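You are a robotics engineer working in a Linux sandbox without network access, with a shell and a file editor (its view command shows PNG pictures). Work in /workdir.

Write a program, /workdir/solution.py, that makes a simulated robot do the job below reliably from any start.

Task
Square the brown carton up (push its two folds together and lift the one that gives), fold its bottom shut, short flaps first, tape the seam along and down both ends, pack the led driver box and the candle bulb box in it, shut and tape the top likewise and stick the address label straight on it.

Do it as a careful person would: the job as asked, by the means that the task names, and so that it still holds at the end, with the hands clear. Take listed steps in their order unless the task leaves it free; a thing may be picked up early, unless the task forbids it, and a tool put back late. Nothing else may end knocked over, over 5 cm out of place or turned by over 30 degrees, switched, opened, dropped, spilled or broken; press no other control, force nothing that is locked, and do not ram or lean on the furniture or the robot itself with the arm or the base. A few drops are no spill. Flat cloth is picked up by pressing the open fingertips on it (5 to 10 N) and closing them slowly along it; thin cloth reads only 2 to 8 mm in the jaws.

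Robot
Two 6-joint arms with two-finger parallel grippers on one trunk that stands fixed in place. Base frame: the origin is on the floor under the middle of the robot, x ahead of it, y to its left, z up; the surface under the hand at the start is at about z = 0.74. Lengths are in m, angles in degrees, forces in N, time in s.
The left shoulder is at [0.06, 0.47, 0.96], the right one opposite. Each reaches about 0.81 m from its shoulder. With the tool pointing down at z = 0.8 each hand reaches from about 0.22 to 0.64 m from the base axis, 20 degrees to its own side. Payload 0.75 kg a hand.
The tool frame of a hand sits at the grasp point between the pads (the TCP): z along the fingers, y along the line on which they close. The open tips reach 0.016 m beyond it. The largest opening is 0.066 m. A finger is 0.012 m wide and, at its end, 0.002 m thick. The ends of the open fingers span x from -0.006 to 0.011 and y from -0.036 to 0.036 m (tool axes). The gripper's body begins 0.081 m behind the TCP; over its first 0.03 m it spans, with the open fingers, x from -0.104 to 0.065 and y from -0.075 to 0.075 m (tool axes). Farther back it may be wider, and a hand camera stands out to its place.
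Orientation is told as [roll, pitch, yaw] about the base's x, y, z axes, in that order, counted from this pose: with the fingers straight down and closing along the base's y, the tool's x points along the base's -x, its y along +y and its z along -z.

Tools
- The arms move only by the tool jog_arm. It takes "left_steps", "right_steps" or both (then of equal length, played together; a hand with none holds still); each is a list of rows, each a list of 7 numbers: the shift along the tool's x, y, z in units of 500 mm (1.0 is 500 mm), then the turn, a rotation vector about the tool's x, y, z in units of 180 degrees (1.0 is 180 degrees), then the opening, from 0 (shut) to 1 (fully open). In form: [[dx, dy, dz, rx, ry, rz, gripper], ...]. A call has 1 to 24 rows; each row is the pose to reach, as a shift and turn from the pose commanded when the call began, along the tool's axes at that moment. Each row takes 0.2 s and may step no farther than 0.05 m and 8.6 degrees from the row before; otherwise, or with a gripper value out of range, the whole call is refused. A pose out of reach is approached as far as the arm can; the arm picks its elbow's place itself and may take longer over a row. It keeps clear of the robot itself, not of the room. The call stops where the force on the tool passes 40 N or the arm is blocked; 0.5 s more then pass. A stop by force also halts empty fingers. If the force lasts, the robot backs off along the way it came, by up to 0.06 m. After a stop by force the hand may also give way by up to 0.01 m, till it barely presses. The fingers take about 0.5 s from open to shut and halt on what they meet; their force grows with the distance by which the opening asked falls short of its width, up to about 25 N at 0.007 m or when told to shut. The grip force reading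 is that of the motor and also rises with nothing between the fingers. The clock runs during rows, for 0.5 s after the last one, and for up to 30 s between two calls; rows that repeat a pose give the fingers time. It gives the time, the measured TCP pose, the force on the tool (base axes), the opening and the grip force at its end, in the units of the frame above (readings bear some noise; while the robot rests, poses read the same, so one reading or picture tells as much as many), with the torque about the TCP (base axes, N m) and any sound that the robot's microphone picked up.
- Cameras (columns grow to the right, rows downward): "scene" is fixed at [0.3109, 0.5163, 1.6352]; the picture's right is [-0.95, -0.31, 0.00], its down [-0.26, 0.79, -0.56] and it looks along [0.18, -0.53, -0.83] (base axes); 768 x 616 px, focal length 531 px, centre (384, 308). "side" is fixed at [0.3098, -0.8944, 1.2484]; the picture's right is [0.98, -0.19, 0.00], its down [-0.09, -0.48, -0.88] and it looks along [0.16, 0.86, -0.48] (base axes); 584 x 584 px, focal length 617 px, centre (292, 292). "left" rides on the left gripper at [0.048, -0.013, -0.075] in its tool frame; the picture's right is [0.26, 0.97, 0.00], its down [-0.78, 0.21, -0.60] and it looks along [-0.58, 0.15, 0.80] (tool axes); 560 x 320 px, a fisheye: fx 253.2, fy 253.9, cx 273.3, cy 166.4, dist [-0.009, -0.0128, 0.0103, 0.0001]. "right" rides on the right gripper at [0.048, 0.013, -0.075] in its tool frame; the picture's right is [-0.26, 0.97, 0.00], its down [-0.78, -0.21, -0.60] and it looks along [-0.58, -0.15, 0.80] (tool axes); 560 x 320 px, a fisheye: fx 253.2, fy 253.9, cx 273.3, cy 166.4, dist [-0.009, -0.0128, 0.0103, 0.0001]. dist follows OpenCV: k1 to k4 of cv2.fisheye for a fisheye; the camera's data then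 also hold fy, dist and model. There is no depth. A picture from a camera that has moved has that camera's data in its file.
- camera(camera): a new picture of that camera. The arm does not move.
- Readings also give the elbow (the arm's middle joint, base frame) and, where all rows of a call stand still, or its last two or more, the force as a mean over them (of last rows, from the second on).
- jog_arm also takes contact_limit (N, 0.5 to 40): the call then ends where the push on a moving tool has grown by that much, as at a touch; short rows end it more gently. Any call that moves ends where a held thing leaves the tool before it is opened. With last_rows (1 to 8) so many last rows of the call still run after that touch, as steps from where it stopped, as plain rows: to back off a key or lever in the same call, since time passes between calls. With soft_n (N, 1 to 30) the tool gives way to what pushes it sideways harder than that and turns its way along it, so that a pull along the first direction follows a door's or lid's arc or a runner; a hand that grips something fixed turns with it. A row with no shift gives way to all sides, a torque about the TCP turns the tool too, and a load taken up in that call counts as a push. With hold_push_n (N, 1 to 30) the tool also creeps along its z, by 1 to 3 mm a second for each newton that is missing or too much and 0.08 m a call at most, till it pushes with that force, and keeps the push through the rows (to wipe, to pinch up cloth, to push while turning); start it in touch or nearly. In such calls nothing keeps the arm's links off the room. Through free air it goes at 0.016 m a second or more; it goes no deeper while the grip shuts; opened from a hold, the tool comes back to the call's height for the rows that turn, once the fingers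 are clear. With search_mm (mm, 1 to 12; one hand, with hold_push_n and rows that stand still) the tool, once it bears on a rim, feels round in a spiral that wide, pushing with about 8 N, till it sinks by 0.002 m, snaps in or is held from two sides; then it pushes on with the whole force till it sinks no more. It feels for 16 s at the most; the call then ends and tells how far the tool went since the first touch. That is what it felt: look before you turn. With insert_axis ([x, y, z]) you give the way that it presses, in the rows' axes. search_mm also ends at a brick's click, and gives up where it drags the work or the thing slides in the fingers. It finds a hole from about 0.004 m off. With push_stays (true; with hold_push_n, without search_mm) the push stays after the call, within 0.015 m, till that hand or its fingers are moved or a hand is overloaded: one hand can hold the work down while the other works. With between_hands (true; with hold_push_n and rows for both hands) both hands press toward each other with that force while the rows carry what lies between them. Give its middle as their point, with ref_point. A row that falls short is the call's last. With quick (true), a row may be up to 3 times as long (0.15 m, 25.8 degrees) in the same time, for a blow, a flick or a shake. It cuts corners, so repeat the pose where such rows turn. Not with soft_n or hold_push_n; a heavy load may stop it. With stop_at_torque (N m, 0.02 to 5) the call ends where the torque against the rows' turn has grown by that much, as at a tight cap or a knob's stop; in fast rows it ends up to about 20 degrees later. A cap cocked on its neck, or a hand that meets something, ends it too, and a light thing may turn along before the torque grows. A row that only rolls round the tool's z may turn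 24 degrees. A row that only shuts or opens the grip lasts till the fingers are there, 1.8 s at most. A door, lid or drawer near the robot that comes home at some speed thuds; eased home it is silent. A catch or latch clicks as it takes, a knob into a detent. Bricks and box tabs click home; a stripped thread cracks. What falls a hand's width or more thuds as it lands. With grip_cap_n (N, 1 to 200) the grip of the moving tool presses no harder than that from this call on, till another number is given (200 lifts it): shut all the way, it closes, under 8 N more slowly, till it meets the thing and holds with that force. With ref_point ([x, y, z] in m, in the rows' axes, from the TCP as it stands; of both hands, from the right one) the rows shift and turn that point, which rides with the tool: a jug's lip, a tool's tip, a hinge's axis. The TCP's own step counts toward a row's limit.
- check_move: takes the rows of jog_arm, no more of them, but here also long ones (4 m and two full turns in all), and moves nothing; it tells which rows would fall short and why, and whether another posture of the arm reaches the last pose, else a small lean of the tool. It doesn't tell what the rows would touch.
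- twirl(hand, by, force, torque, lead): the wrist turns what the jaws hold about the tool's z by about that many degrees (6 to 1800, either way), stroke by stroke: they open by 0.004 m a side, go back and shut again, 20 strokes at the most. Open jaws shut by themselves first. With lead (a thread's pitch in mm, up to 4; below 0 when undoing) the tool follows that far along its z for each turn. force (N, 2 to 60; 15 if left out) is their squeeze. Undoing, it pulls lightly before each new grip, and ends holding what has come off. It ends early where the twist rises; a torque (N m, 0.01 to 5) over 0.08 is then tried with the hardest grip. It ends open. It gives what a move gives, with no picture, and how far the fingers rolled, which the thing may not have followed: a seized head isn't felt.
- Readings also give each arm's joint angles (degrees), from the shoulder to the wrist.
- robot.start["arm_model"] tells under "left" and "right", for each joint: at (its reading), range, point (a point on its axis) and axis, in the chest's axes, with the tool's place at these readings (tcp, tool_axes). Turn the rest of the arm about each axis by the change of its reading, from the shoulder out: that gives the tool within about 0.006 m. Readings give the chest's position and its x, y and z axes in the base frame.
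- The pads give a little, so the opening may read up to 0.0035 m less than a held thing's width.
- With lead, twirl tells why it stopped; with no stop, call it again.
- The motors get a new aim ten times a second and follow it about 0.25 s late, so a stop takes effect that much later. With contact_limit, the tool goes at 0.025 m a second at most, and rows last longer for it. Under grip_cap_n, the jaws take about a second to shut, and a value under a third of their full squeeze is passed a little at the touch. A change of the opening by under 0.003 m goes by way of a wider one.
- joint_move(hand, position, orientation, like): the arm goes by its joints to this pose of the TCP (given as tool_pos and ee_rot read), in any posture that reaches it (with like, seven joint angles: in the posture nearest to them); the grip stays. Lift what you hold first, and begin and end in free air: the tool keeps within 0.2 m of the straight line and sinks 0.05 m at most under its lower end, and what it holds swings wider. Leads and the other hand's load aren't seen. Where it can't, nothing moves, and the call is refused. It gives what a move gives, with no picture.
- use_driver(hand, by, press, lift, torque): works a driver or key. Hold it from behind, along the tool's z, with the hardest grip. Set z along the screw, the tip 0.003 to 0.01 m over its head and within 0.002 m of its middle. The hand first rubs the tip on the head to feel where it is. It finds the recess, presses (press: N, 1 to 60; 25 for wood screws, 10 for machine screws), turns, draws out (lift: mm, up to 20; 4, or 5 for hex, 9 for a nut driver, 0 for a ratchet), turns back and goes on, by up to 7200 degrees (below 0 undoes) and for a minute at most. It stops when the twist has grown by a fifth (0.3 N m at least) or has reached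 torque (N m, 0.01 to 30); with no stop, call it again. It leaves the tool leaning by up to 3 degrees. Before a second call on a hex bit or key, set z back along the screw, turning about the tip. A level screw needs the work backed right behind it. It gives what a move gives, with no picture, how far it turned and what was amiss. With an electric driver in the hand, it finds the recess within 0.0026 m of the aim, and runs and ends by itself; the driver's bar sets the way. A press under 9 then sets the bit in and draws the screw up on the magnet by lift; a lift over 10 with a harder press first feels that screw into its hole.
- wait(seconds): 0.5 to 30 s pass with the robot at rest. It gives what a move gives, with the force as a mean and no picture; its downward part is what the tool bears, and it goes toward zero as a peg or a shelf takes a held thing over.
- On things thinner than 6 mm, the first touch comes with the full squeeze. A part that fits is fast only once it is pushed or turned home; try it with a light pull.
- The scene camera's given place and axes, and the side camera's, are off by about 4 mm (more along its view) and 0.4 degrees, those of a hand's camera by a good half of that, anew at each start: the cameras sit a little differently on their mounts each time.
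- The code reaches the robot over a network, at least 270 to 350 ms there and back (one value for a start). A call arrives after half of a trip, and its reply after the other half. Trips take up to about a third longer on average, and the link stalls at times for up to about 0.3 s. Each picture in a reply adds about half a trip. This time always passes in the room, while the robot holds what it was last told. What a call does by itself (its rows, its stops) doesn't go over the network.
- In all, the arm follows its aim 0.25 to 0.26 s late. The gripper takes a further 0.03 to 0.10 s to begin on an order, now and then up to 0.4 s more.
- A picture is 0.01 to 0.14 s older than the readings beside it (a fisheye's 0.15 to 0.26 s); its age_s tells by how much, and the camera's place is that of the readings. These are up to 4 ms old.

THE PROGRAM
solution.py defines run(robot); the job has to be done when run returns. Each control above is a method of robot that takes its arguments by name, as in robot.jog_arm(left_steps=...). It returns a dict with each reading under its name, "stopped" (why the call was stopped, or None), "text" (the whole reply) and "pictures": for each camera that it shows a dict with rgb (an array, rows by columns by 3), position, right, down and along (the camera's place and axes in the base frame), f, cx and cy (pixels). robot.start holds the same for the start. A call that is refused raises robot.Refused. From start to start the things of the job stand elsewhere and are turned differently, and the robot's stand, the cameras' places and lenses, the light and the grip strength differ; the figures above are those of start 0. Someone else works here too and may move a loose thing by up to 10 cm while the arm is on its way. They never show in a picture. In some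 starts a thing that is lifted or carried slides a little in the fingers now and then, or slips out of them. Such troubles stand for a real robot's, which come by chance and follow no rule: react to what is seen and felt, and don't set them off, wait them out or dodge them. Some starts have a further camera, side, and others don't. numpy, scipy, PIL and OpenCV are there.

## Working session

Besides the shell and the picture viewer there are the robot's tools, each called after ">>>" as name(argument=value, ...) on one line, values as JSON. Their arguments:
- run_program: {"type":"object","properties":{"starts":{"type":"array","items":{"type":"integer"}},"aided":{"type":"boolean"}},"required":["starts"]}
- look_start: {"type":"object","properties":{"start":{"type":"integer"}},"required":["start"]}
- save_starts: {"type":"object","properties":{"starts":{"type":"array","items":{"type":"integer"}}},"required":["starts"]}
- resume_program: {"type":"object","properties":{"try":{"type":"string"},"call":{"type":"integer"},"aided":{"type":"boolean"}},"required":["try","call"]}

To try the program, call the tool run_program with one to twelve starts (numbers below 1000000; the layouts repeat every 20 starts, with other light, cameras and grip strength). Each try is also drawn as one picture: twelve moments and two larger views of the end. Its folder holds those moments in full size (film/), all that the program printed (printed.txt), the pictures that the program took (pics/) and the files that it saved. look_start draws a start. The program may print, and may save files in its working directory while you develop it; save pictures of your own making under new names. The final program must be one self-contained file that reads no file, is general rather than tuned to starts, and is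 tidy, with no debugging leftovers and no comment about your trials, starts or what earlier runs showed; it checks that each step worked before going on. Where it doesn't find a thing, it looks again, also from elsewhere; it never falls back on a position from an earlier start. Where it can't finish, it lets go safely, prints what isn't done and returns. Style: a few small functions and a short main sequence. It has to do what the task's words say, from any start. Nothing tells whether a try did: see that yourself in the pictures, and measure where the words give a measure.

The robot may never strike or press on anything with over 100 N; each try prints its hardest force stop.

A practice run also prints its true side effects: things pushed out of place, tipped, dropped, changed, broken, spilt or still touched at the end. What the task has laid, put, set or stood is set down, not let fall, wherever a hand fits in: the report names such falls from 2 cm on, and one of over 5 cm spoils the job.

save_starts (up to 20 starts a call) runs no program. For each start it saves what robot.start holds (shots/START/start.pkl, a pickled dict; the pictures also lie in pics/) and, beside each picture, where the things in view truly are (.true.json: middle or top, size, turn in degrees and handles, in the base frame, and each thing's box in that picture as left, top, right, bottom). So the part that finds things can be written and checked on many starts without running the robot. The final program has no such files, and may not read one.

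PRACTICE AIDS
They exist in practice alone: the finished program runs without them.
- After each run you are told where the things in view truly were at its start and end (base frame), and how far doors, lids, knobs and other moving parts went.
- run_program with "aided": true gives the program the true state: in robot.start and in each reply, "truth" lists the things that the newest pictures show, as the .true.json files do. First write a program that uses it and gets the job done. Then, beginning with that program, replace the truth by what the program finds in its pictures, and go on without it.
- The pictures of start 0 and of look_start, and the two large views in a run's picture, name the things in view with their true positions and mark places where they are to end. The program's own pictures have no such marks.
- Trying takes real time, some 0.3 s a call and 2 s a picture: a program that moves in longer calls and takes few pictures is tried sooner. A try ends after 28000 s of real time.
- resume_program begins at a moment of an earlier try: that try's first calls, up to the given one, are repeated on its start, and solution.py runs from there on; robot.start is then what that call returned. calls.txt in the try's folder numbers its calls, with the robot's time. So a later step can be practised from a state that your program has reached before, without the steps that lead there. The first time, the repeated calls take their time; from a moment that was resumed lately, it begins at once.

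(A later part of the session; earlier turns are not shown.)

View /workdir/v/a.png

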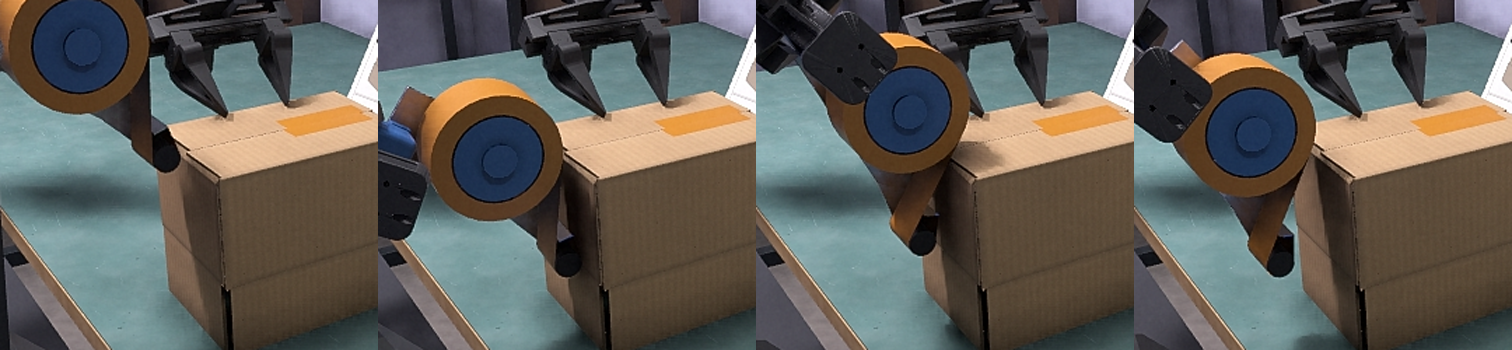

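```bash
cd /workdir && ls && cat lib.py && cat exp.py
```

```text
__pycache__
an1.py
an2.py
an2g.py
an3.py
an4.py
an5.py
an6.py
an7.py
cal1.py
cal2.py
crop.py
crop3d.py
dry.py
exp.py
last.sh
lib.py
mont.py
pics
runs
shots
solution.py
start0
tab.py
v
vis.py
import numpy as np, time, os, sys, pickle, json
from scipy.spatial.transform import Rotation as Rot
from scipy.optimize import least_squares
np.set_printoptions(precision=4,suppress=True,linewidth=170)
R0=np.diag([-1.,1,-1])
A=lambda *a: np.array(a,float)
def unit(v): v=np.asarray(v,float); return v/np.linalg.norm(v)
def rot(axis,deg): return Rot.from_rotvec(unit(axis)*np.radians(deg)).as_matrix()
X,Y,Z=np.eye(3)
def rpy(r,p,y): return Rot.from_euler('xyz',[r,p,y],degrees=True).as_matrix()@R0
def to_rpy(R): return Rot.from_matrix(R@R0).as_euler('xyz',degrees=True)
def frame(z,y):
    z=unit(z); y=np.asarray(y,float); y=unit(y-z*(y@z)); return np.c_[np.cross(y,z),y,z]
def fk(side,q):
    """q: 6 joint angles deg"""
    s=1 if side=='right' else -1
    q=np.radians(q)
    R=Rot.from_rotvec(Z*q[0]*s).as_matrix(); p=A(0.06,-0.47*s,0.96); pts=[p]
    R=R@Rot.from_rotvec(Y*q[1]).as_matrix(); p=p+R@A(0.05955,0,0.3); pts.append(p)
    R=R@Rot.from_rotvec(Y*(q[2]-np.pi/2)).as_matrix(); p=p+R@A(0.3,0,0); pts.append(p)
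    R=R@Rot.from_rotvec(X*q[3]*s).as_matrix()@Rot.from_rotvec(Y*q[4]).as_matrix()@Rot.from_rotvec(X*q[5]*s).as_matrix()
    p=p+R@A(0.1997,0,0)
    return p,R@np.array([[0,0,1],[0,1,0],[-1,0,0.]]),pts
LO=A(-175,-104,2,-175,-105,-175); HI=A(175,70,178,175,126,175)
def ik(side,p,R,flip=False):
    s=1 if side=='right' else -1
    w=p-0.1997*R[:,2]-A(0.06,-0.47*s,0.96)
    q0=np.arctan2(w[1],w[0]); r=np.hypot(w[0],w[1]); d=np.linalg.norm(w)
    a=np.hypot(.05955,.3); b=.3
    if d>a+b: return None
    e1=np.arctan2(w[2],r)+np.arccos(np.clip((a*a+d*d-b*b)/(2*a*d),-1,1))
    q1=np.arctan2(.3,.05955)-e1
    e2=np.arctan2(w[2]-a*np.sin(e1),r-a*np.cos(e1))
    q2=-e2-q1+np.pi/2
    Rf=Rot.from_rotvec(Z*q0).as_matrix()@Rot.from_rotvec(Y*(-e2)).as_matrix()
    M=Rf.T@R@np.array([[0,0,1],[0,1,0],[-1,0,0.]]).T
    e=Rot.from_matrix(M).as_euler('XYX',degrees=True)
    if flip: e=A(e[0]+180,-e[1],e[2]+180); e=(e+180)%360-180
    return A(np.degrees(q0)*s,np.degrees(q1),np.degrees(q2),e[0]*s,e[1],e[2]*s)

def ik_near(side,p,R,q):
    c=[ik(side,p,R,f) for f in (False,True)]
    if c[0] is None: return None
    c=[q+(x-q+180)%360-180 for x in c]
    return min(c,key=lambda x:np.abs(x-q).sum())
def play(side,q):
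    a=0.306*np.cos(np.radians(78.8-q[1])); b=0.3*np.cos(np.radians(q[1]+q[2]-90))
    return A(0,0.25+3.4*a+0.9*b,0.48,0,-0.06,0),A(0.17,0.25+1.4*a+1.0*b,0.58,0.25,0.3,0.24)
KQ=A(80,200,200,44,54,13.6)
OFFS={10:{'left':A(0.1,0.2,-0.8,-1.0,2.0,-3.4),'right':A(0.6,0.5,-0.3,-2.4,0.2,-0.5)},
      11:{'left':A(1.6,0.1,-0.2,-3.4,-0.7,2.6),'right':A(-0.9,0.2,-0.3,2.2,1.1,0.4)}}
class Bot:
    def __init__(s,robot,state=None,offs=None):
        sys.stdout=open('log.txt','w',buffering=1)
        s.r=robot; s.last=robot.start; s.truth={}; s.n=0; s.mem={}
        s.note(robot.start)
        if state:
            s.__dict__.update(pickle.load(open(state,'rb'))); s.note(robot.start)
        else:
            s.dq=offs or {h:np.zeros(6) for h in ('left','right')}; s.sent={}; s.cmd={}; s.qd={}; s.dir={}; s.open={}
            for h in ('left','right'): s.sync(h); s.open[h]=1.0
    def sync(s,h):
        s.sent[h]=s.read(h); s.cmd[h]=s.meas(h); s.qd[h]=s.q(h); s.dir[h]=np.zeros(6); s.mem['F'+h]=np.zeros(3)
    def force(s,h): return s.mem.get('F'+h,np.zeros(3))
    def save(s):
        pickle.dump({k:v for k,v in s.__dict__.items() if k not in('r',)},open(f'state_{s.n}.pkl','wb'))
    def note(s,r):
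        if 'left_tool_pos' in r: s.last={k:v for k,v in r.items() if k!='pictures'}
        s.tr=r.get('truth',[])
        for t in s.tr: s.truth[t['name']]=t
    def call(s,name,**k):
        r=getattr(s.r,name)(**k); s.n+=1; s.note(r)
        if r.get('stopped'): print('  STOPPED',s.n,name,r['stopped'][:130])
        for l in r['text'].split('\n'):
            if not l.startswith(('time','left_','right_','chest','taken','stops so far','stopped in','left joints allow','right joints allow')) and name!='check_move': print('  >>',s.n,l)
        return r
    def read(s,h): return np.array(s.last[h+'_tool_pos']),rpy(*s.last[h+'_ee_rot'])
    def q(s,h):
        j=np.delete(np.array(s.last[h+'_joint angles']),2); q=ik_near(h,*s.read(h),j)
        return (j if q is None else np.clip(q,j-0.05,j+0.05))+s.dq[h]
    def meas(s,h): return fk(h,s.q(h))[:2]
    def show(s,tag='',hs='lr'):
        for h in ('left','right'):
            if h[0] not in hs: continue
            p,R=s.meas(h); c,Rc=s.cmd[h]
            print(f"[{s.n}] {tag} {h[0]} p",np.round(p,4),'err',np.round((p-c)*1000,1),np.round(np.degrees(Rot.from_matrix(R@Rc.T).as_rotvec()),1),'F',s.last[h+'_ft_force'],'w',s.last[h+'_grip_width'],'g',s.last[h+'_gripper_force'])
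    def aim(s,h,q,F=None):
        s.dir[h]=np.clip(s.dir[h]+(q-s.qd[h])/0.15,-1,1); s.qd[h]=q
        b,d=play(h,q); qc=q-s.dq[h]-b+d*s.dir[h]
        for f,off in s.mem.get('load_'+h,[])+([] if F is None else [(F,s.mem.get('at_'+h,0.016*Z))]): qc=qc+np.degrees(jac(h,q,off)[:3].T@f/KQ)
        return qc,fk(h,qc)[:2]
    def jm(s,h,p,R,flip=False):
        q=ik(h,np.array(p,float),R,flip); qc,(pc,Rc)=s.aim(h,q)
        r=s.call('joint_move',hand=h,position=[float(v) for v in pc],orientation=[float(v) for v in to_rpy(Rc)],like=[float(v) for v in np.insert(qc,2,0)])
        s.cmd[h]=(np.array(p,float),R); s.sent[h]=(pc,Rc)
        if r['stopped']: s.sync(h)
        s.save(); return r
    def rows(s,paths,**k):
        n=len(next(iter(paths.values())))
        for i in range(0,n,24):
            args={}
            for h,P in paths.items():
                p0,Ra=s.sent[h]; rows=[]
                for p,R,g,*F in P[i:i+24]:
                    F=F[0] if F else s.force(h); s.mem['F'+h]=F
                    q=ik_near(h,p,R,s.qd[h])
                    if q is None or (q<LO-1).any() or (q>HI+1).any(): raise ValueError(f'out of reach {h} {p} {q}')
                    qc,(pc,Rc)=s.aim(h,q,F)
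                    rows.append([*map(float,Ra.T@(pc-p0)/0.5),*map(float,Rot.from_matrix(Ra.T@Rc).as_rotvec()/np.pi),float(g)])
                args[h+'_steps']=rows; s.sent[h]=(pc,Rc); s.cmd[h]=(p,R); s.open[h]=g
            r=s.call('jog_arm',**args,**k)
            if r['stopped']:
                for h in paths: s.sync(h)
            s.save()
            if r['stopped']: break
        return r
    def go(s,left=None,right=None,step=0.03,turn=6,hold=0,**k):
        """each: list of (p,R,g) waypoints (None keeps)"""
        W={h:(w if isinstance(w,list) else [w]) for h,w in (('left',left),('right',right)) if w is not None}
        cur={h:(*s.cmd[h],s.open[h],s.force(h)) for h in W}; out={h:[] for h in W}
        for i in range(len(next(iter(W.values())))):
            nx={h:tuple(c if v is None else v for v,c in zip((tuple(W[h][i])+(None,None,None))[:4],cur[h])) for h in W}
            rv={h:Rot.from_matrix(nx[h][1]@cur[h][1].T).as_rotvec() for h in W}
            n=max(1,*[int(np.ceil(max(np.linalg.norm(nx[h][0]-cur[h][0])/step,np.degrees(np.linalg.norm(rv[h]))/turn,np.linalg.norm(nx[h][3]-cur[h][3])/2.5)-1e-6)) for h in W])
            for h in W:
                for j in range(1,n+1):
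                    t=j/n; out[h].append((cur[h][0]+(nx[h][0]-cur[h][0])*t,Rot.from_rotvec(rv[h]*t).as_matrix()@cur[h][1],cur[h][2]+(nx[h][2]-cur[h][2])*t,cur[h][3]+(nx[h][3]-cur[h][3])*t))
            cur=nx
        for h in W: out[h]+=[out[h][-1]]*hold
        return s.rows(out,**k)
    def by(s,h,d,**k): return s.go(**{h:(s.cmd[h][0]+np.array(d,float),)},**k)
    def grip(s,h,g,hold=3,**k): return s.go(**{h:(None,None,g)},hold=hold,**k)
    def pic(s,c): 
        r=s.call('camera',camera=c); s.save(); return r['pictures'][c]
    def carton(s,tag=''):
        T={t['name']:t for t in s.r_truth()}
        c=T.get('brown carton')
        print('   ',tag,'carton',c and (c['centre'],c['yaw'],c['tilt']),' '.join(''.join(w[0] for w in k.split()[2:]).rstrip('f')+'=%.0f'%v['now'] for k,v in sorted(T.items()) if 'now' in v and 'carton' in k))
    def r_truth(s): return s.tr

tip=lambda p,R:np.array(p,float)-0.016*R[:,2]
def flat(b):
    c=b.truth['brown carton']; a=np.radians(c['yaw']); u=A(np.cos(a),np.sin(a),0)
    return A(*c['centre'][:2],0.74)+0.07*u,u,np.cross(Z,u)
def cr(a,b): return a[0]*b[1]-a[1]*b[0]
def push_path(o,u,r,f,ang,c=0.112):
    """r,f in carton axes; returns contact points and final centre"""
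    pts=[]; o=o.copy(); th=0; n=max(1,int(abs(ang)/3)); B=np.c_[u,np.cross(Z,u),Z]
    for i in range(n+1):
        Rm=rot(Z,ang*i/n)@B; pts.append((o+Rm@r,Rm@f,o.copy()))
        o=o+Rm@f*(c*c/cr(r,f))*np.radians(ang/n)
    return pts
def drag(b,o,goal):
    R=down('left',[o,goal],-20)
    b.go(left=(tip(o+0.05*Z,R),R,0)); b.go(left=(tip(o+0.007*Z,R),),step=0.015)
    b.go(left=(tip(goal+0.007*Z,R),),step=0.015); b.show('drag','l')
    b.go(left=b.meas('left')); b.by('left',0.05*Z)
def arrange(b,goal,gy):
    b.jm('left',tip(flat(b)[0]+0.1*Z,rpy(0,0,-20)),rpy(0,0,-20))
    for it in range(6):
        o,u,v=flat(b); dy=(gy-b.truth['brown carton']['yaw']+180)%360-180
        print('flat',o,dy)
        if abs(dy)<3: break
        a=np.clip(dy,-55,55); best=None
        for s in (1,-1):
            r=A(s*0.145,-s*np.sign(a)*0.121,0); f=A(0,s*np.sign(a),0)
            P=push_path(o,u,r,f,a); mid=(P[0][2]+P[-1][2])/2
            sh=A(0.43,0.2,0.74)-mid if abs(a)>10 else 0*Z
            xs=[(p-f*0.02+sh)[0] for p,f,_ in P]; dx=max(0.27-min(xs),0)-max(max(xs)-0.64,0); sh=sh+dx*X; cost=abs(dx)
            if best is None or cost<best[0]: best=(cost,r,f,sh)
        _,r,f,sh=best
        if np.linalg.norm(sh)>0.02:
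            drag(b,o,o+sh); o,u,v=flat(b); print('  dragged',o)
        P=push_path(o,u,r,f,a); off=0.008
        p0=P[0][0]-P[0][1]*0.03; R=down('left',p0,-20)
        b.go(left=[(tip(p0+0.05*Z,R),R,0),(tip(p0+0.004*Z,R),)])
        b.go(left=[(tip(p-f*off+0.004*Z,down('left',p,-20)),down('left',p,-20)) for p,f,_ in P],step=0.015); b.show('push','l')
        print('  expect',P[-1][2]); b.go(left=[(b.cmd['left'][0]-P[-1][1]*0.01,),(b.cmd['left'][0]-P[-1][1]*0.01+0.05*Z,)])
    drag(b,o,goal); print('final',flat(b))

def down(h,pts,yaw=0,reach=0.575):
    sh=A(.06,.47 if h=='left' else -.47,.96); pts=np.atleast_2d(pts)
    far=pts[np.argmax(np.linalg.norm(pts-sh,axis=1))]; d=unit((far-sh)*[1,1,0])
    for t in np.arange(0,61,1.0):
        R=rot(np.cross(d,Z),t)@rpy(0,0,yaw)
        if np.linalg.norm(pts-0.216*R[:,2]-sh,axis=1).max()<reach: break
    return R
def look(p,target,up=Z):
    """tool pose whose hand camera at about p looks at target"""
    a=unit(target-p); y=unit(np.cross(up,a)); 
    R=frame(a,y)
    return R
def gun(b,tag=''):
    g=[t for t in b.tr if 'tape' in t['name']]
    for t in g: print('   ',tag,{k:v for k,v in t.items() if k not in('box',)})
def campose(b,h):
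    p,R=b.meas(h); s=1 if h=='left' else -1
    M=np.c_[[0.2588*s,0.9659,0],[-0.776,0.208*s,-0.596],[-0.576,0.154*s,0.803]]
    U,_,V=np.linalg.svd(M); M=U@V
    return p+R@A(0.048,-0.0127*s,-0.075),R@M
def handlook(h,c,target,roll=0):
    """tool pose with the hand camera at c, seeing target a little above the fingers"""
    a=unit(target-c); y=unit(np.cross(Z,a)); R=frame(a,y); R=rot(a,roll)@R
    R=R@rot(Y,20)
    return c-R@A(0.048,0,-0.075),R
def snap(b,c,tag=''):
    p=b.pic(c); d={k:v for k,v in p.items()}
    if c in('left','right'):
        P,R=campose(b,c); d.update(position=P,right=R[:,0],down=R[:,1],along=R[:,2])
    d['truth']=b.tr; d['hands']={h:b.meas(h) for h in('left','right')}
    pickle.dump(d,open(f'snap_{b.n}.pkl','wb')); return d
def viewpose(h,target,back,dist,yaw=0):
    """tool pose whose camera sees target from direction back"""
    s=1 if h=='left' else -1
    a=unit(A(-0.35,0.1*s,0.93)); best=None
    for r in range(0,360,10):
        M=frame(-back,rot(Z,r)@Y+1e-3*Z); T=frame(a,Y); R=M@T.T
        p=target+unit(back)*dist-R@A(0.048,-0.0127*s,-0.075); q=ik(h,p,R)
        if q is None or (q<LO).any() or (q>HI).any(): continue
        c=abs(q[3])+abs(q[5])*0.5+abs((r-yaw+180)%360-180)
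        if best is None or c<best[0]: best=(c,p,R)
    return best[1:]
ROLLER=A(0.141,-0.050,0)
def gunframe(t,al):
    a=np.radians(al); gx=-t*np.cos(a)-Z*np.sin(a); gy=-t*np.sin(a)+Z*np.cos(a)
    return np.c_[gx,gy,np.cross(gx,gy)]
def guntool(b,head,G):
    R=G@b.mem['G'].T; return head-G@ROLLER-R@b.mem['c'],R
def gunfix(b,tag=''):
    """gun in the tool frame from the truth, assuming it only pivots about the closing axis"""
    g=[t for t in b.tr if 'tape gun' in t['name']]
    if not g: print('no gun'); return
    g=g[0]; p,R=b.meas('right'); c=R.T@(A(*g['centre'])-p); h=R.T@(A(*g['handles'][0])-p); d=c-h
    ang=np.degrees(np.arctan2(-d[0],d[2])); pry=np.degrees(np.arcsin(d[1]/np.linalg.norm(d)))-10.8
    G=rot(Y,-ang)@np.c_[Z,Y,-X]
    print('   ',tag,'gun pivot %.1f pry %.1f'%(ang,pry),'tcp in gun',G.T@-c,'roller',p+R@(c+G@rot(Z,pry)@ROLLER))
    return G,c
def names(b): print([t['name'] for t in b.tr if not any(w in t['name'] for w in('carton','box','plug','lead','label'))])
def jgo(b,step=0.035,turn=7,**Q):
    """joint-space move through rows"""
    n=1
    while True:
        P={h:[fk(h,b.qd[h]+(q-b.qd[h])*i/n)[:2] for i in range(n+1)] for h,q in Q.items()}
        if all(np.linalg.norm(a[0]-c[0])<step and np.degrees(Rot.from_matrix(a[1].T@c[1]).magnitude())<turn for p in P.values() for a,c in zip(p,p[1:])) and all(np.abs(q-b.qd[h]).max()/n<9 for h,q in Q.items()): break
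        n+=1
    r=b.rows({h:[(p,R,b.open[h]) for p,R in v[1:]] for h,v in P.items()})
    for h,q in Q.items():
        if np.abs(b.q(h)-q).max()>15: print('POSTURE',h,b.q(h).round(),q.round())
    return r
def lean(d,t,y):
    """tool pointing down, tipped by t degrees toward d"""
    return frame(-Z*np.cos(np.radians(t))+d*np.sin(np.radians(t)),y)
def brief(b,tag=''):
    T={t['name']:t for t in b.tr}; c=T.get('brown carton'); s=f'[{b.n}] {tag}'
    for h in('left','right'):
        p,R=b.meas(h); s+=f" {h[0].upper()}{np.round((p+0.016*R[:,2])*1000).astype(int)} e{np.round((p-b.cmd[h][0])*1000).astype(int)} F{np.round(b.last[h+'_ft_force']).astype(int)}"
    if c: s+=f" c{np.round(A(*c['centre'])*1000).astype(int)} y{c['yaw']:.0f} t{c['tilt']}"
    s+=' '+' '.join(''.join(w[0] for w in k.split()[2:]).rstrip('f')+'%.0f'%v['now'] for k,v in sorted(T.items()) if 'now' in v and 'carton' in k and abs(v['now'])>1 and 'back wall' not in k)
    print(' '.join(s.split()).replace('[ ','['))
def theta(b): 
    T={t['name']:t for t in b.tr}
    for k in('left','right'):
        if f'brown carton {k} wall' in T: return T[f'brown carton {k} wall']['now']
    return 180-T['brown carton back wall']['now']
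def jac(h,q,off=np.zeros(3)):
    p,R,_=fk(h,q); J=np.zeros((6,6))
    for i in range(6):
        d=np.zeros(6); d[i]=0.01; p2,R2,_=fk(h,q+d)
        J[:3,i]=(p2+R2@off-p-R@off)/np.radians(0.01); J[3:,i]=Rot.from_matrix(R2@R.T).as_rotvec()/np.radians(0.01)
    return J
def corners(b):
    """wall corners (front-left, front-right, back-right, back-left) at mid height, for a standing carton"""
    c=b.truth['brown carton']; a=np.radians(c['yaw']); u=A(np.cos(a),np.sin(a),0); C=A(*c['centre'])
    T={t['name']:t for t in b.tr}; th=np.radians(theta(b)); n=np.cross(Z,u)
    k=[T[x] for x in('brown carton back wall','brown carton left wall','brown carton right wall') if x in T][0]
    if (A(*k['centre'])-C)@n<0: n=-n
    C=C+0.002*n; e=0.14*(u*np.cos(th)+n*np.sin(th))
    return np.array([C-0.1*u,C+0.1*u,C+0.1*u+e,C-0.1*u+e])
def squeeze(c,u,roll,pitch,gap,F,g=0.75):
    """both hands on the end walls of a box with centre c; u points to the right hand; roll 0 has the cameras up"""
    out={}
    for h,s in(('left',-1),('right',1)):
        R=frame(-s*u,np.cross(-s*u,Z)); R=R@rot(Y,-pitch); R=rot(u,roll)@R
        out[h]=(tip(c+s*u*gap,R),R,g,-s*u*F)
    return out
def both(b,L,**k): return b.go(left=[p['left'] for p in L],right=[p['right'] for p in L],**k)
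def upright(b):
    """centre of the upper hinge plane, axis to the right end"""
    K=corners(b); c=K.mean(0)+0.0505*Z; u=unit(K[1]-K[0]); return c,(u if u[1]<0 else -u)
def shortpose(c,u,a,r=0.042,out=0.007,dz=0):
    P={}
    for h,s in(('left',-1),('right',1)):
        e=lambda a:-s*u*np.sin(np.radians(a))+Z*np.cos(np.radians(a))
        R=frame(-s*u,np.cross(-s*u,Z))@rot(Y,-np.interp(a,[0,90,130],[50,60,78]))
        P[h]=(tip(c+s*u*0.1+r*e(a)-out*e(a+90)+dz*Z,R),R,0,0*Z)
    return P
def longpose(c,u,a,r=0.05,out=0.008,F=0,hs=(('left',-1,1),('right',1,-1)),y=0.05):
    P={}; w=np.cross(Z,u)
    for h,s,k in hs:
        e=lambda a:-k*w*np.sin(np.radians(a))+Z*np.cos(np.radians(a))
        R=frame(-s*u,np.cross(-s*u,Z))@rot(Y,-50)
        P[h]=(tip(c+s*u*y+k*w*0.07+r*e(a)-out*e(a+90),R),R,0,F*e(a+90))
    return P
def span(I,O,z,F=0*Z):
    """tool pose along z with one fingertip at I and the other in line with O; camera up"""
    d=O-I; h=unit(z*[1,1,0]); d=d-h*(d@z)/(h@z); R=frame(z,d)
    if R[2,0]<0: R=R@rot(Z,180)
    return (tip(I+d/2,R),R,min(1,np.linalg.norm(d)/0.066),F)
sn=lambda a:np.sin(np.radians(a)); cs=lambda a:np.cos(np.radians(a))
def foldpose(c,u,a,ph,out=0,xin=0.036,lift=0,pitch=38,k=-1,Fs=0,Fl=0,d=None,r=0.033):
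    """inner fingers on the short flaps (angle a), outer fingers on the long flap on side k (angle ph)"""
    P={}; w=-k*np.cross(Z,u); H=c-0.07*w
    for h,s in(('left',-1),('right',1)):
        i=-s*u; e=lambda a:i*sn(a)+Z*cs(a); f=lambda a:w*sn(a)+Z*cs(a)
        I=H+xin*w-0.1*i-0.002*Z+r*e(a)-(0.0037+0.005*sn(a)+out)*e(a+90)+lift*Z
        O=I+d[0]*w+d[1]*Z if d is not None else H+0.04*f(ph)-0.008*f(ph+90)
        P[h]=span(I,O,i*cs(pitch)-Z*sn(pitch),Fs*e(a+90)+Fl*f(ph+90))
    return P
def straddle(c,u,x,z,lam,g=1,F=0,a=0):
    """inner fingertips x inside the end walls and z above the short hinges"""
    P={}; w=np.cross(Z,u)
    for h,s in(('left',-1),('right',1)):
        i=-s*u; R=rot(u,8)@lean(i,lam,-u)
        P[h]=(tip(c-0.002*Z+i*(x-0.1)+z*Z,R)-0.033*g*R[:,1]*s,R,g,F*(i*cs(a)-Z*sn(a)))
    return P
def sides(c,u,a,r=0.055,out=0.007,on=1,g=0.7,dz=0):
    """both hands on the long flaps; u points across the seam to the right"""
    P={}
    for h,s in(('left',-1),('right',1)):
        e=lambda a:-s*u*sn(a)+Z*cs(a)
        R=frame(-s*u,np.cross(-s*u,Z))@rot(Y,-np.interp(a,[0,90],[25,40]))
        P[h]=(tip(c+s*u*0.07+r*e(a)-out*e(a+90)+dz*Z,R),R,g,on*0.0066*(0.42*a+5)/r*e(a+90))
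    return P
def takegun(b,cen=A(0.66,-0.474,0.769),yaw=-3):
    G=rot(Z,yaw); p=cen+G@A(-0.058,-0.018,0.002); R=G@rpy(0,-40,0)
    if R[0,2]<0: R=G@rpy(0,40,0)
    jgo(b,right=ik('right',p+0.13*Z-0.03*R[:,2],R)); b.go(right=[(p-0.05*R[:,2],R,0.8),(p,)],step=0.02,hold=1); b.grip('right',0,hold=4)
    b.mem['G']=rot(Y,-47.5)@np.c_[Z,Y,-X]; b.mem['c']=b.mem['G']@A(0.058,0.017,-0.004)
    b.mem['load_right']=[(4*Z,b.mem['c']+b.mem['G']@A(0.03,0,0))]
    b.by('right',0.15*Z,step=0.015); b.by('right',A(-0.15,0.05,0.08))
def ikb(h,p,R,ref=None):
    c=[q for q in (ik(h,p,R,f) for f in (False,True)) if q is not None and (q>LO).all() and (q<HI).all()]
    return min(c,key=lambda q:np.abs(q-(0 if ref is None else ref))[3:].sum())
def takegun(b,cen=A(0.66,-0.474,0.769),yaw=-3):
    G=rot(Z,yaw); p=cen+G@A(-0.058,-0.018,0.002); R=G@lean(X,30,Y)
    for q in (p+0.13*Z-0.05*R[:,2],p-0.05*R[:,2],p): print(ikb('right',q,R).round())
    jgo(b,right=ikb('right',p+0.13*Z-0.05*R[:,2],R)); b.go(right=[(p-0.05*R[:,2],R,0.8),(p,)],step=0.02,hold=1); b.grip('right',0,hold=4)
    b.mem['G']=rot(Y,-47.5)@np.c_[Z,Y,-X]; b.mem['c']=b.mem['G']@A(0.058,0.017,-0.004)
    b.mem['load_right']=[(4*Z,b.mem['c']+b.mem['G']@A(0.03,0,0))]
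    R=G@b.mem['G'].T
    b.go(right=(p+0.02*Z,R),turn=3); b.by('right',0.1*Z,step=0.015); b.by('right',A(-0.1,0.03,0.08))
def gunto(b,head,t,al,F=0*Z):
    b.mem['at_right']=b.mem['c']+b.mem['G']@ROLLER
    return (*guntool(b,head,gunframe(t,al)),0,F)
def trim(b,h,mask=1):
    e=(b.meas(h)[0]-b.cmd[h][0])*mask; b.sent[h]=(b.sent[h][0]+e,b.sent[h][1])
def crossing(b,head,t):
    f=lambda x:ik('right',*gunto(b,head,rot(Z,x[1])@t,x[0])[:2])[4]
    from scipy.optimize import minimize
    al,ps=minimize(f,[38,0],method='Nelder-Mead',options=dict(initial_simplex=[[38,0],[44,0],[38,6]])).x; t2=rot(Z,ps)@t; print('cross',al,ps)
    b.go(right=gunto(b,head,t2,al+12),turn=5)
    jgo(b,turn=4,right=ik('right',*gunto(b,head,t2,al-8)[:2],True)); print(b.q('right'),b.qd['right'])
def main(robot):
    b=Bot(robot,'/workdir/runs/041_start10/state_139.pkl')
    c,_=upright(b); t=-X; top=c+0.0157*Z
    b.go(right=gunto(b,top,t,32,-3*Z),turn=4)
    b.go(right=[gunto(b,top+0.08*t,t,32,-3*Z+2*t),gunto(b,top+0.105*t,t,32,2*t),gunto(b,top+0.135*t,t,32,2*t)],step=0.01); brief(b,'past'); gunfix(b); b.pic('side')
    E=c+0.1037*t+0.0037*Z
    b.go(right=[gunto(b,E+0.03*t-0.02*Z,t,28),gunto(b,E+0.012*t-0.03*Z,t,28),gunto(b,E+0.012*t-0.035*Z,t,28,-4*t),gunto(b,E+0.012*t-0.065*Z,t,28,-4*t-2*Z)],step=0.008); brief(b,'down'); gunfix(b); b.pic('side')
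    for al in (36,42,48,54):
        b.go(right=gunto(b,E+0.012*t-0.065*Z,t,al,-4*t-1*Z),turn=3); brief(b,f'al{al}'); gunfix(b)
    b.pic('side')
    b.go(right=gunto(b,E+0.05*t-0.065*Z,t,50),step=0.01); brief(b,'away'); b.pic('side')
```

```bash
cd /workdir && cat last.sh crop.py mont.py dry.py vis.py && cat runs/042_start10/log.txt && ls runs/042_start10 runs/042_start10/pics && cat runs/041_start10/log.txt
```

```text
#!/bin/bash
# last.sh [cols scale]: print the newest log, montage of the pictures the program took
R=$(ls -d runs/* | sort -V | tail -1); echo $R; cut -c1-230 $R/log.txt | tail -${N:-60}
F=$(ls $R/pics/*.png | grep -v /000_ | tail -${K:-6}); echo $F | sed "s#$R/pics/##g"
[ -n "$F" ] && python3 mont.py v/a.png ${1:-2} ${2:-1} $F
import sys,glob,cv2,numpy as np
x0,y0,x1,y1,k,s=*map(int,sys.argv[1:6]),float(sys.argv[6])
R=sorted(glob.glob('runs/*'))[-1]; F=[f for f in sorted(glob.glob(R+'/pics/*'+(sys.argv[7] if len(sys.argv)>7 else '')+'.png')) if '/000_' not in f][-k:]
cv2.imwrite('v/a.png',np.hstack([cv2.resize(cv2.imread(f)[y0:y1,x0:x1],None,fx=s,fy=s,interpolation=cv2.INTER_CUBIC) for f in F]))
import sys
from PIL import Image
# mont.py out cols scale files...  (file may be path:x0,y0,x1,y1)
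out,cols,sc=sys.argv[1],int(sys.argv[2]),float(sys.argv[3])
ims=[]
for f in sys.argv[4:]:
    p=f.split(':'); im=Image.open(p[0]).convert('RGB'); s=sc
    if len(p)>1 and p[1]: im=im.crop(tuple(int(v) for v in p[1].split(',')))
    if len(p)>2: s=float(p[2])
    ims.append(im.resize((int(im.width*s),int(im.height*s)),Image.LANCZOS))
w=max(i.width for i in ims)
rows=[ims[i:i+cols] for i in range(0,len(ims),cols)]
W=Image.new('RGB',(max(sum(i.width for i in r) for r in rows),sum(max(i.height for i in r) for r in rows)))
y=0
for r in rows:
    x=0
    for i in r: W.paste(i,(x,y)); x+=i.width
    y+=max(i.height for i in r)
W.save(out)
"""run exp.py against ideal kinematics to catch planning errors"""
import re,tempfile,traceback
from lib import *
import lib
src=open('/workdir/exp.py').read(); m=re.search(r"'(/workdir/runs/[^']*pkl)'",src)
class Fake:
    class Refused(Exception): pass
    def __init__(s):
        if m: st=pickle.load(open(m.group(1),'rb')); s.start=dict(st['last'])
        else: s.start=pickle.load(open('/workdir/shots/10/start.pkl','rb')); s.start['truth']=json.load(open('/workdir/shots/10/pics/000_scene.true.json'))['things']
        s.st=dict(s.start); s.sent=dict(st['sent']) if m else {h:(np.array(s.st[h+'_tool_pos']),rpy(*s.st[h+'_ee_rot'])) for h in('left','right')}
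        if m: s.st['truth']=list(st['truth'].values())
    def out(s,**k): return dict(s.st,stopped=None,text='time',**k)
    def put(s,h,p,R,like=None):
        q=ik_near(h,p,R,np.delete(s.st[h+'_joint angles'] if like is None else like,2)); s.sent[h]=(p,R)
        if q is None: print('DRY: unreachable',h,p); return
        s.st[h+'_tool_pos']=list(p); s.st[h+'_ee_rot']=list(to_rpy(R)); s.st[h+'_joint angles']=list(np.insert(q,2,0))
    def jog_arm(s,**k):
        for h in('left','right'):
            p0,R0_=s.sent[h]; last=(p0,R0_)
            for r in k.get(h+'_steps',[]):
                p,R=p0+R0_@A(*r[:3])*.5,R0_@Rot.from_rotvec(A(*r[3:6])*np.pi).as_matrix()
                if np.linalg.norm(p-last[0])>0.05 or np.degrees(Rot.from_matrix(R.T@last[1]).magnitude())>8.6: print('DRY: row too long',h,np.linalg.norm(p-last[0]),np.degrees(Rot.from_matrix(R.T@last[1]).magnitude()))
                s.put(h,p,R); last=(p,R)
        return s.out()
    def joint_move(s,hand,position,orientation,like): s.put(hand,A(*position),rpy(*orientation),like); return s.out()
    def wait(s,seconds): return s.out()
    def camera(s,camera): return s.out(pictures={camera:{'rgb':0}})
os.chdir(tempfile.mkdtemp()); so=sys.stdout
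try: exec(src,globals()); main(Fake()); err='ok'
except Exception: err=traceback.format_exc()[-600:]
sys.stdout=so; L=open('log.txt').read().split('\n')
print('\n'.join(l[:200] for l in L if len(sys.argv)>1 or l.startswith(('DRY','POSTURE','HIT'))),err)
from lib import *
import cv2
from PIL import Image
class Cam:
    def __init__(s,p):
        s.rgb=np.asarray(p['rgb']); s.p=np.array(p['position'],float)
        M=np.c_[p['right'],p['down'],p['along']]; U,_,V=np.linalg.svd(M); s.R=U@V
        s.f=A(p['f'],p.get('fy',p['f'])); s.c=A(p['cx'],p['cy']); s.k=np.array(p['dist']) if p.get('model')=='fisheye' else None
    def moved(s,x):
        import copy; c=copy.copy(s); c.p=s.p+x[:3]; c.R=Rot.from_rotvec(x[3:6]).as_matrix()@s.R; return c
    def proj(s,P):
        d=(np.asarray(P)-s.p)@s.R
        if s.k is None: return s.c+s.f*d[...,:2]/np.maximum(d[...,2:],1e-3)-0.5
        r=np.linalg.norm(d[...,:2],axis=-1,keepdims=True)+1e-12; t=np.arctan2(r,d[...,2:]); t2=np.minimum(t*t,2.0)
        return s.c+s.f*d[...,:2]/r*t*(1+t2*(s.k[0]+t2*(s.k[1]+t2*(s.k[2]+t2*s.k[3]))))-0.5
    def ray(s,uv):
        m=(np.asarray(uv,float)+0.5-s.c)/s.f
        if s.k is None: d=np.concatenate([m,np.ones_like(m[...,:1])],-1)
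        else:
            r=np.linalg.norm(m,axis=-1,keepdims=True)+1e-12; t=r.copy()
            for _ in range(6): t2=t*t; t=r/(1+t2*(s.k[0]+t2*(s.k[1]+t2*(s.k[2]+t2*s.k[3]))))
            d=np.concatenate([m/r*np.sin(t),np.cos(t)],-1)
        return (d/np.linalg.norm(d,axis=-1,keepdims=True))@s.R.T
    def onz(s,uv,z):
        d=s.ray(uv); return s.p+d*((z-s.p[2])/d[...,2:])
    def rect(s,o,ex,ey,w,h,res,img=None):
        a,b=np.meshgrid((np.arange(round(w/res))+.5)*res-w/2,h/2-(np.arange(round(h/res))+.5)*res)
        uv=s.proj(o+a[...,None]*ex+b[...,None]*ey).astype(np.float32)
        return cv2.remap(s.rgb if img is None else img,uv[...,0],uv[...,1],cv2.INTER_CUBIC)
def loadpic(f):
    p=json.load(open(f[:-4]+'.json')); p['rgb']=np.array(Image.open(f).convert('RGB')); return p
def tile(ims,cols,name='v/a.png'):
    h=max(i.shape[0] for i in ims); w=max(i.shape[1] for i in ims); n=-(-len(ims)//cols)
    W=np.zeros((h*n,w*cols,3),np.uint8)
    for k,i in enumerate(ims): W[k//cols*h:k//cols*h+i.shape[0],k%cols*w:k%cols*w+i.shape[1]]=i if i.ndim==3 else i[...,None]
    Image.fromarray(W).save(name)
def flat_truth(T):
    c=T['brown carton']; a=np.radians(c['yaw']); u=A(np.cos(a),np.sin(a),0)
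    return A(*c['centre'][:2],0.74)+0.07*u,u,np.cross(Z,u)
from scipy.ndimage import map_coordinates, gaussian_filter1d
def seg(a,b,n,m=0.008):
    a,b=A(*a),A(*b); L=np.linalg.norm(b-a); t=np.linspace(m,L-m,max(2,int(L/0.01)))/L
    return a+t[:,None]*(b-a),np.tile(A(*n),(len(t),1))
def flat_edges():
    E=[]
    for s in (1,-1):
        E+=[seg((-.167,s*.1185,.007),(-.032,s*.1185,.012),(0,s,0)),seg((-.026,s*.1212,.0125),(.168,s*.1212,.0125),(0,s,0)),
            seg((-.167,s*.05,.007),(-.167,s*.1185,.007),(-1,0,0)),seg((.168,s*.05,.0125),(.168,s*.121,.0125),(1,0,0)),
            seg((-.032,s*.05,.012),(-.032,s*.1185,.012),(1,0,0)),seg((-.026,s*.05,.0125),(-.026,s*.121,.0125),(-1,0,0))]
    E+=[seg((-.171,-.047,.007),(-.171,.047,.007),(-1,0,0)),seg((.171,-.047,.0125),(.171,.047,.0125),(1,0,0))]
    return np.vstack([e[0] for e in E]),np.vstack([e[1] for e in E])
def find_edges(cam,F,P,T,N,rng,valid=None,thr=4):
    uv=cam.proj(P); t=cam.proj(P+T*1e-3)-uv; n=t[:,::-1]*[1,-1]; n/=np.linalg.norm(n,axis=1,keepdims=True)+1e-12
    n*=np.sign(((cam.proj(P+N*1e-3)-uv)*n).sum(1))[:,None]
    s=np.arange(-rng-2,rng+2.01,0.5); Q=uv[:,None]+s[None,:,None]*n[:,None]
    pr=map_coordinates(F,[Q[...,1],Q[...,0]],order=1,mode='nearest')
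    g=-gaussian_filter1d(pr,1.6,axis=1,order=1)*2
    ok=map_coordinates(np.ones(F.shape,np.float32) if valid is None else valid.astype(np.float32),[Q[...,1],Q[...,0]],order=0,cval=0)>0.5
    g=g*ok; g[:,:4]=0; g[:,-4:]=0
    k=np.clip((g*(1-0.5*(s/(rng+2))**2)).argmax(1),1,len(s)-2); i=np.arange(len(P))
    a,b,c=g[i,k-1],g[i,k],g[i,k+1]; d=s[k]+0.5*np.clip(0.5*(a-c)/np.minimum(a-2*b+c,-1e-6),-1,1)
    return uv+d[:,None]*n,n,(b>thr)&(a>0)&(c>0)
  >> 141 heard: snap
[141] past L[430 -18 917] e[-1 0 -3] F[-1 1 28] R[161 -71 1048] e[3 5 -7] F[2 -7 -5] c[429 -145 861] y1 t90 bb90 bt1 fb90 lb96 lw88 rb96 rw88
     gun pivot 44.1 pry -0.1 tcp in gun [-0.058  -0.0144  0.0102] roller [ 0.3028 -0.0726  0.9203]
[143] down L[430 -17 917] e[-1 1 -3] F[-1 0 27] R[181 -74 962] e[12 1 -6] F[-5 0 0] c[429 -145 861] y1 t90 bb90 bt1 fb90 lb96 lw88 rb96 rw88
     gun pivot 46.4 pry -9.2 tcp in gun [-0.0609 -0.0069  0.0092] roller [ 0.3131 -0.0869  0.8231]
[145] al36 L[430 -17 917] e[-1 1 -3] F[-1 1 28] R[201 -74 983] e[14 1 -5] F[-4 1 -10] c[429 -145 861] y1 t90 bb90 bt1 fb90 lb96 lw88 rb96 rw88
     gun pivot 46.2 pry -9.1 tcp in gun [-0.0617 -0.0068  0.01  ] roller [ 0.3142 -0.0855  0.827 ]
[146] al42 L[430 -17 917] e[-1 1 -3] F[0 0 28] R[210 -70 1000] e[9 5 -1] F[-5 3 -7] c[429 -145 861] y1 t90 bb90 bt1 fb90 lb96 lw88 rb96 rw88
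     gun pivot 45.9 pry -9.3 tcp in gun [-0.0613 -0.0059  0.0091] roller [ 0.31   -0.0807  0.8348]
[147] al48 L[430 -17 917] e[-1 1 -3] F[0 2 27] R[221 -68 1012] e[4 7 1] F[-8 1 -5] c[429 -145 861] y1 t90 bb90 bt1 fb90 lb96 lw88 rb96 rw88
     gun pivot 46.2 pry -9.6 tcp in gun [-0.0615 -0.0054  0.0097] roller [ 0.3031 -0.0782  0.8376]
[148] al54 L[430 -17 917] e[-1 1 -3] F[-1 0 28] R[235 -65 1025] e[0 9 4] F[-7 1 -3] c[429 -145 861] y1 t90 bb90 bt2 fb90 lb96 lw88 rb96 rw88
     gun pivot 45.8 pry -9.0 tcp in gun [-0.061  -0.0058  0.01  ] roller [ 0.299  -0.0714  0.8431]
[150] away L[430 -17 917] e[-1 0 -3] F[0 2 27] R[196 -72 1009] e[11 3 -6] F[3 8 -4] c[429 -145 861] y1 t90 bb90 bt2 fb90 lb96 lw88 rb96 rw88
runs/042_start10:
calls.txt
film
film.png
log.txt
pics
printed.txt
solution.py
state_140.pkl
state_141.pkl
state_142.pkl
state_143.pkl
state_144.pkl
state_145.pkl
state_146.pkl
state_147.pkl
state_148.pkl
state_149.pkl
state_150.pkl
state_151.pkl

runs/042_start10/pics:
194_side.json
194_side.png
197_side.json
197_side.png
202_side.json
202_side.png
204_side.json
204_side.png
[131] trim L[369 -72 916] e[-3 1 -3] F[0 0 25] R[404 -74 1111] e[4 1 -2] F[7 6 4] c[429 -145 861] y1 t90 bb91 bt2 fb90 ft1 lb96 lw88 rb96 rw88
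[132] left up L[371 -52 958] e[-1 1 -2] F[6 -13 -1] R[404 -74 1111] e[3 1 -2] F[6 5 3] c[429 -145 861] y1 t90 bb90 bt2 fb90 ft2 lb96 lw88 rb96 rw88
[136] left on L[430 -18 917] e[-1 0 -3] F[0 1 27] R[404 -75 1111] e[3 0 -1] F[2 2 -2] c[429 -145 861] y1 t90 bb90 bt1 fb90 lb96 lw88 rb96 rw88
cross 33.35912571641212 9.107480440305526
[ 61.7445 -14.4977 137.606   23.65   -16.7885  85.15  ] [ 62.7858 -16.2229 138.3556  27.4892 -15.5102  83.7206]
[139] crossed L[430 -18 917] e[-1 0 -2] F[-1 2 27] R[289 -96 1036] e[9 3 -2] F[5 8 -6] c[429 -145 861] y1 t90 bb90 bt1 fb90 lb96 lw88 rb96 rw88
     gun pivot 43.0 pry -0.1 tcp in gun [-0.0553 -0.0162  0.0124] roller [ 0.4432 -0.0706  0.9319]
  >> 142 heard: rip, rip
[142] edge L[430 -18 917] e[-1 0 -3] F[0 1 27] R[195 -73 1042] e[3 2 -13] F[2 5 1] c[429 -145 861] y1 t90 bb90 bt1 fb90 lb96 lw88 rb96 rw88
     gun pivot 43.2 pry 3.9 tcp in gun [-0.0575 -0.0185  0.0099] roller [ 0.3466 -0.0748  0.9252]
  >> 143 heard: rip
[143] down L[430 -18 917] e[-1 0 -3] F[0 1 28] R[201 -75 984] e[24 0 5] F[0 2 6] c[429 -145 861] y1 t90 bb90 bt2 fb90 lb96 lw88 rb96 rw88
     gun pivot 45.7 pry 15.2 tcp in gun [-0.0518 -0.0294  0.0103] roller [ 0.3827 -0.0871  0.9267]
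[145] al42 L[430 -18 917] e[-1 0 -3] F[0 2 27] R[226 -76 1012] e[24 0 11] F[-1 0 -3] c[429 -145 861] y1 t90 bb90 bt1 fb90 lb96 lw88 rb96 rw88
[146] al48 L[430 -18 917] e[-1 0 -3] F[-1 1 28] R[243 -76 1027] e[25 -1 15] F[0 0 0] c[429 -145 861] y1 t90 bb90 bt1 fb90 lb96 lw88 rb96 rw88
[147] al54 L[430 -18 917] e[-1 0 -3] F[-1 0 26] R[257 -74 1039] e[21 1 18] F[0 0 1] c[429 -145 861] y1 t90 bb90 bt1 fb90 lb96 lw88 rb96 rw88
[149] away L[430 -18 917] e[-1 0 -3] F[0 0 28] R[199 -72 1022] e[14 3 7] F[2 6 4] c[429 -145 861] y1 t90 bb90 bt1 fb90 lb96 lw88 rb96 rw88
```

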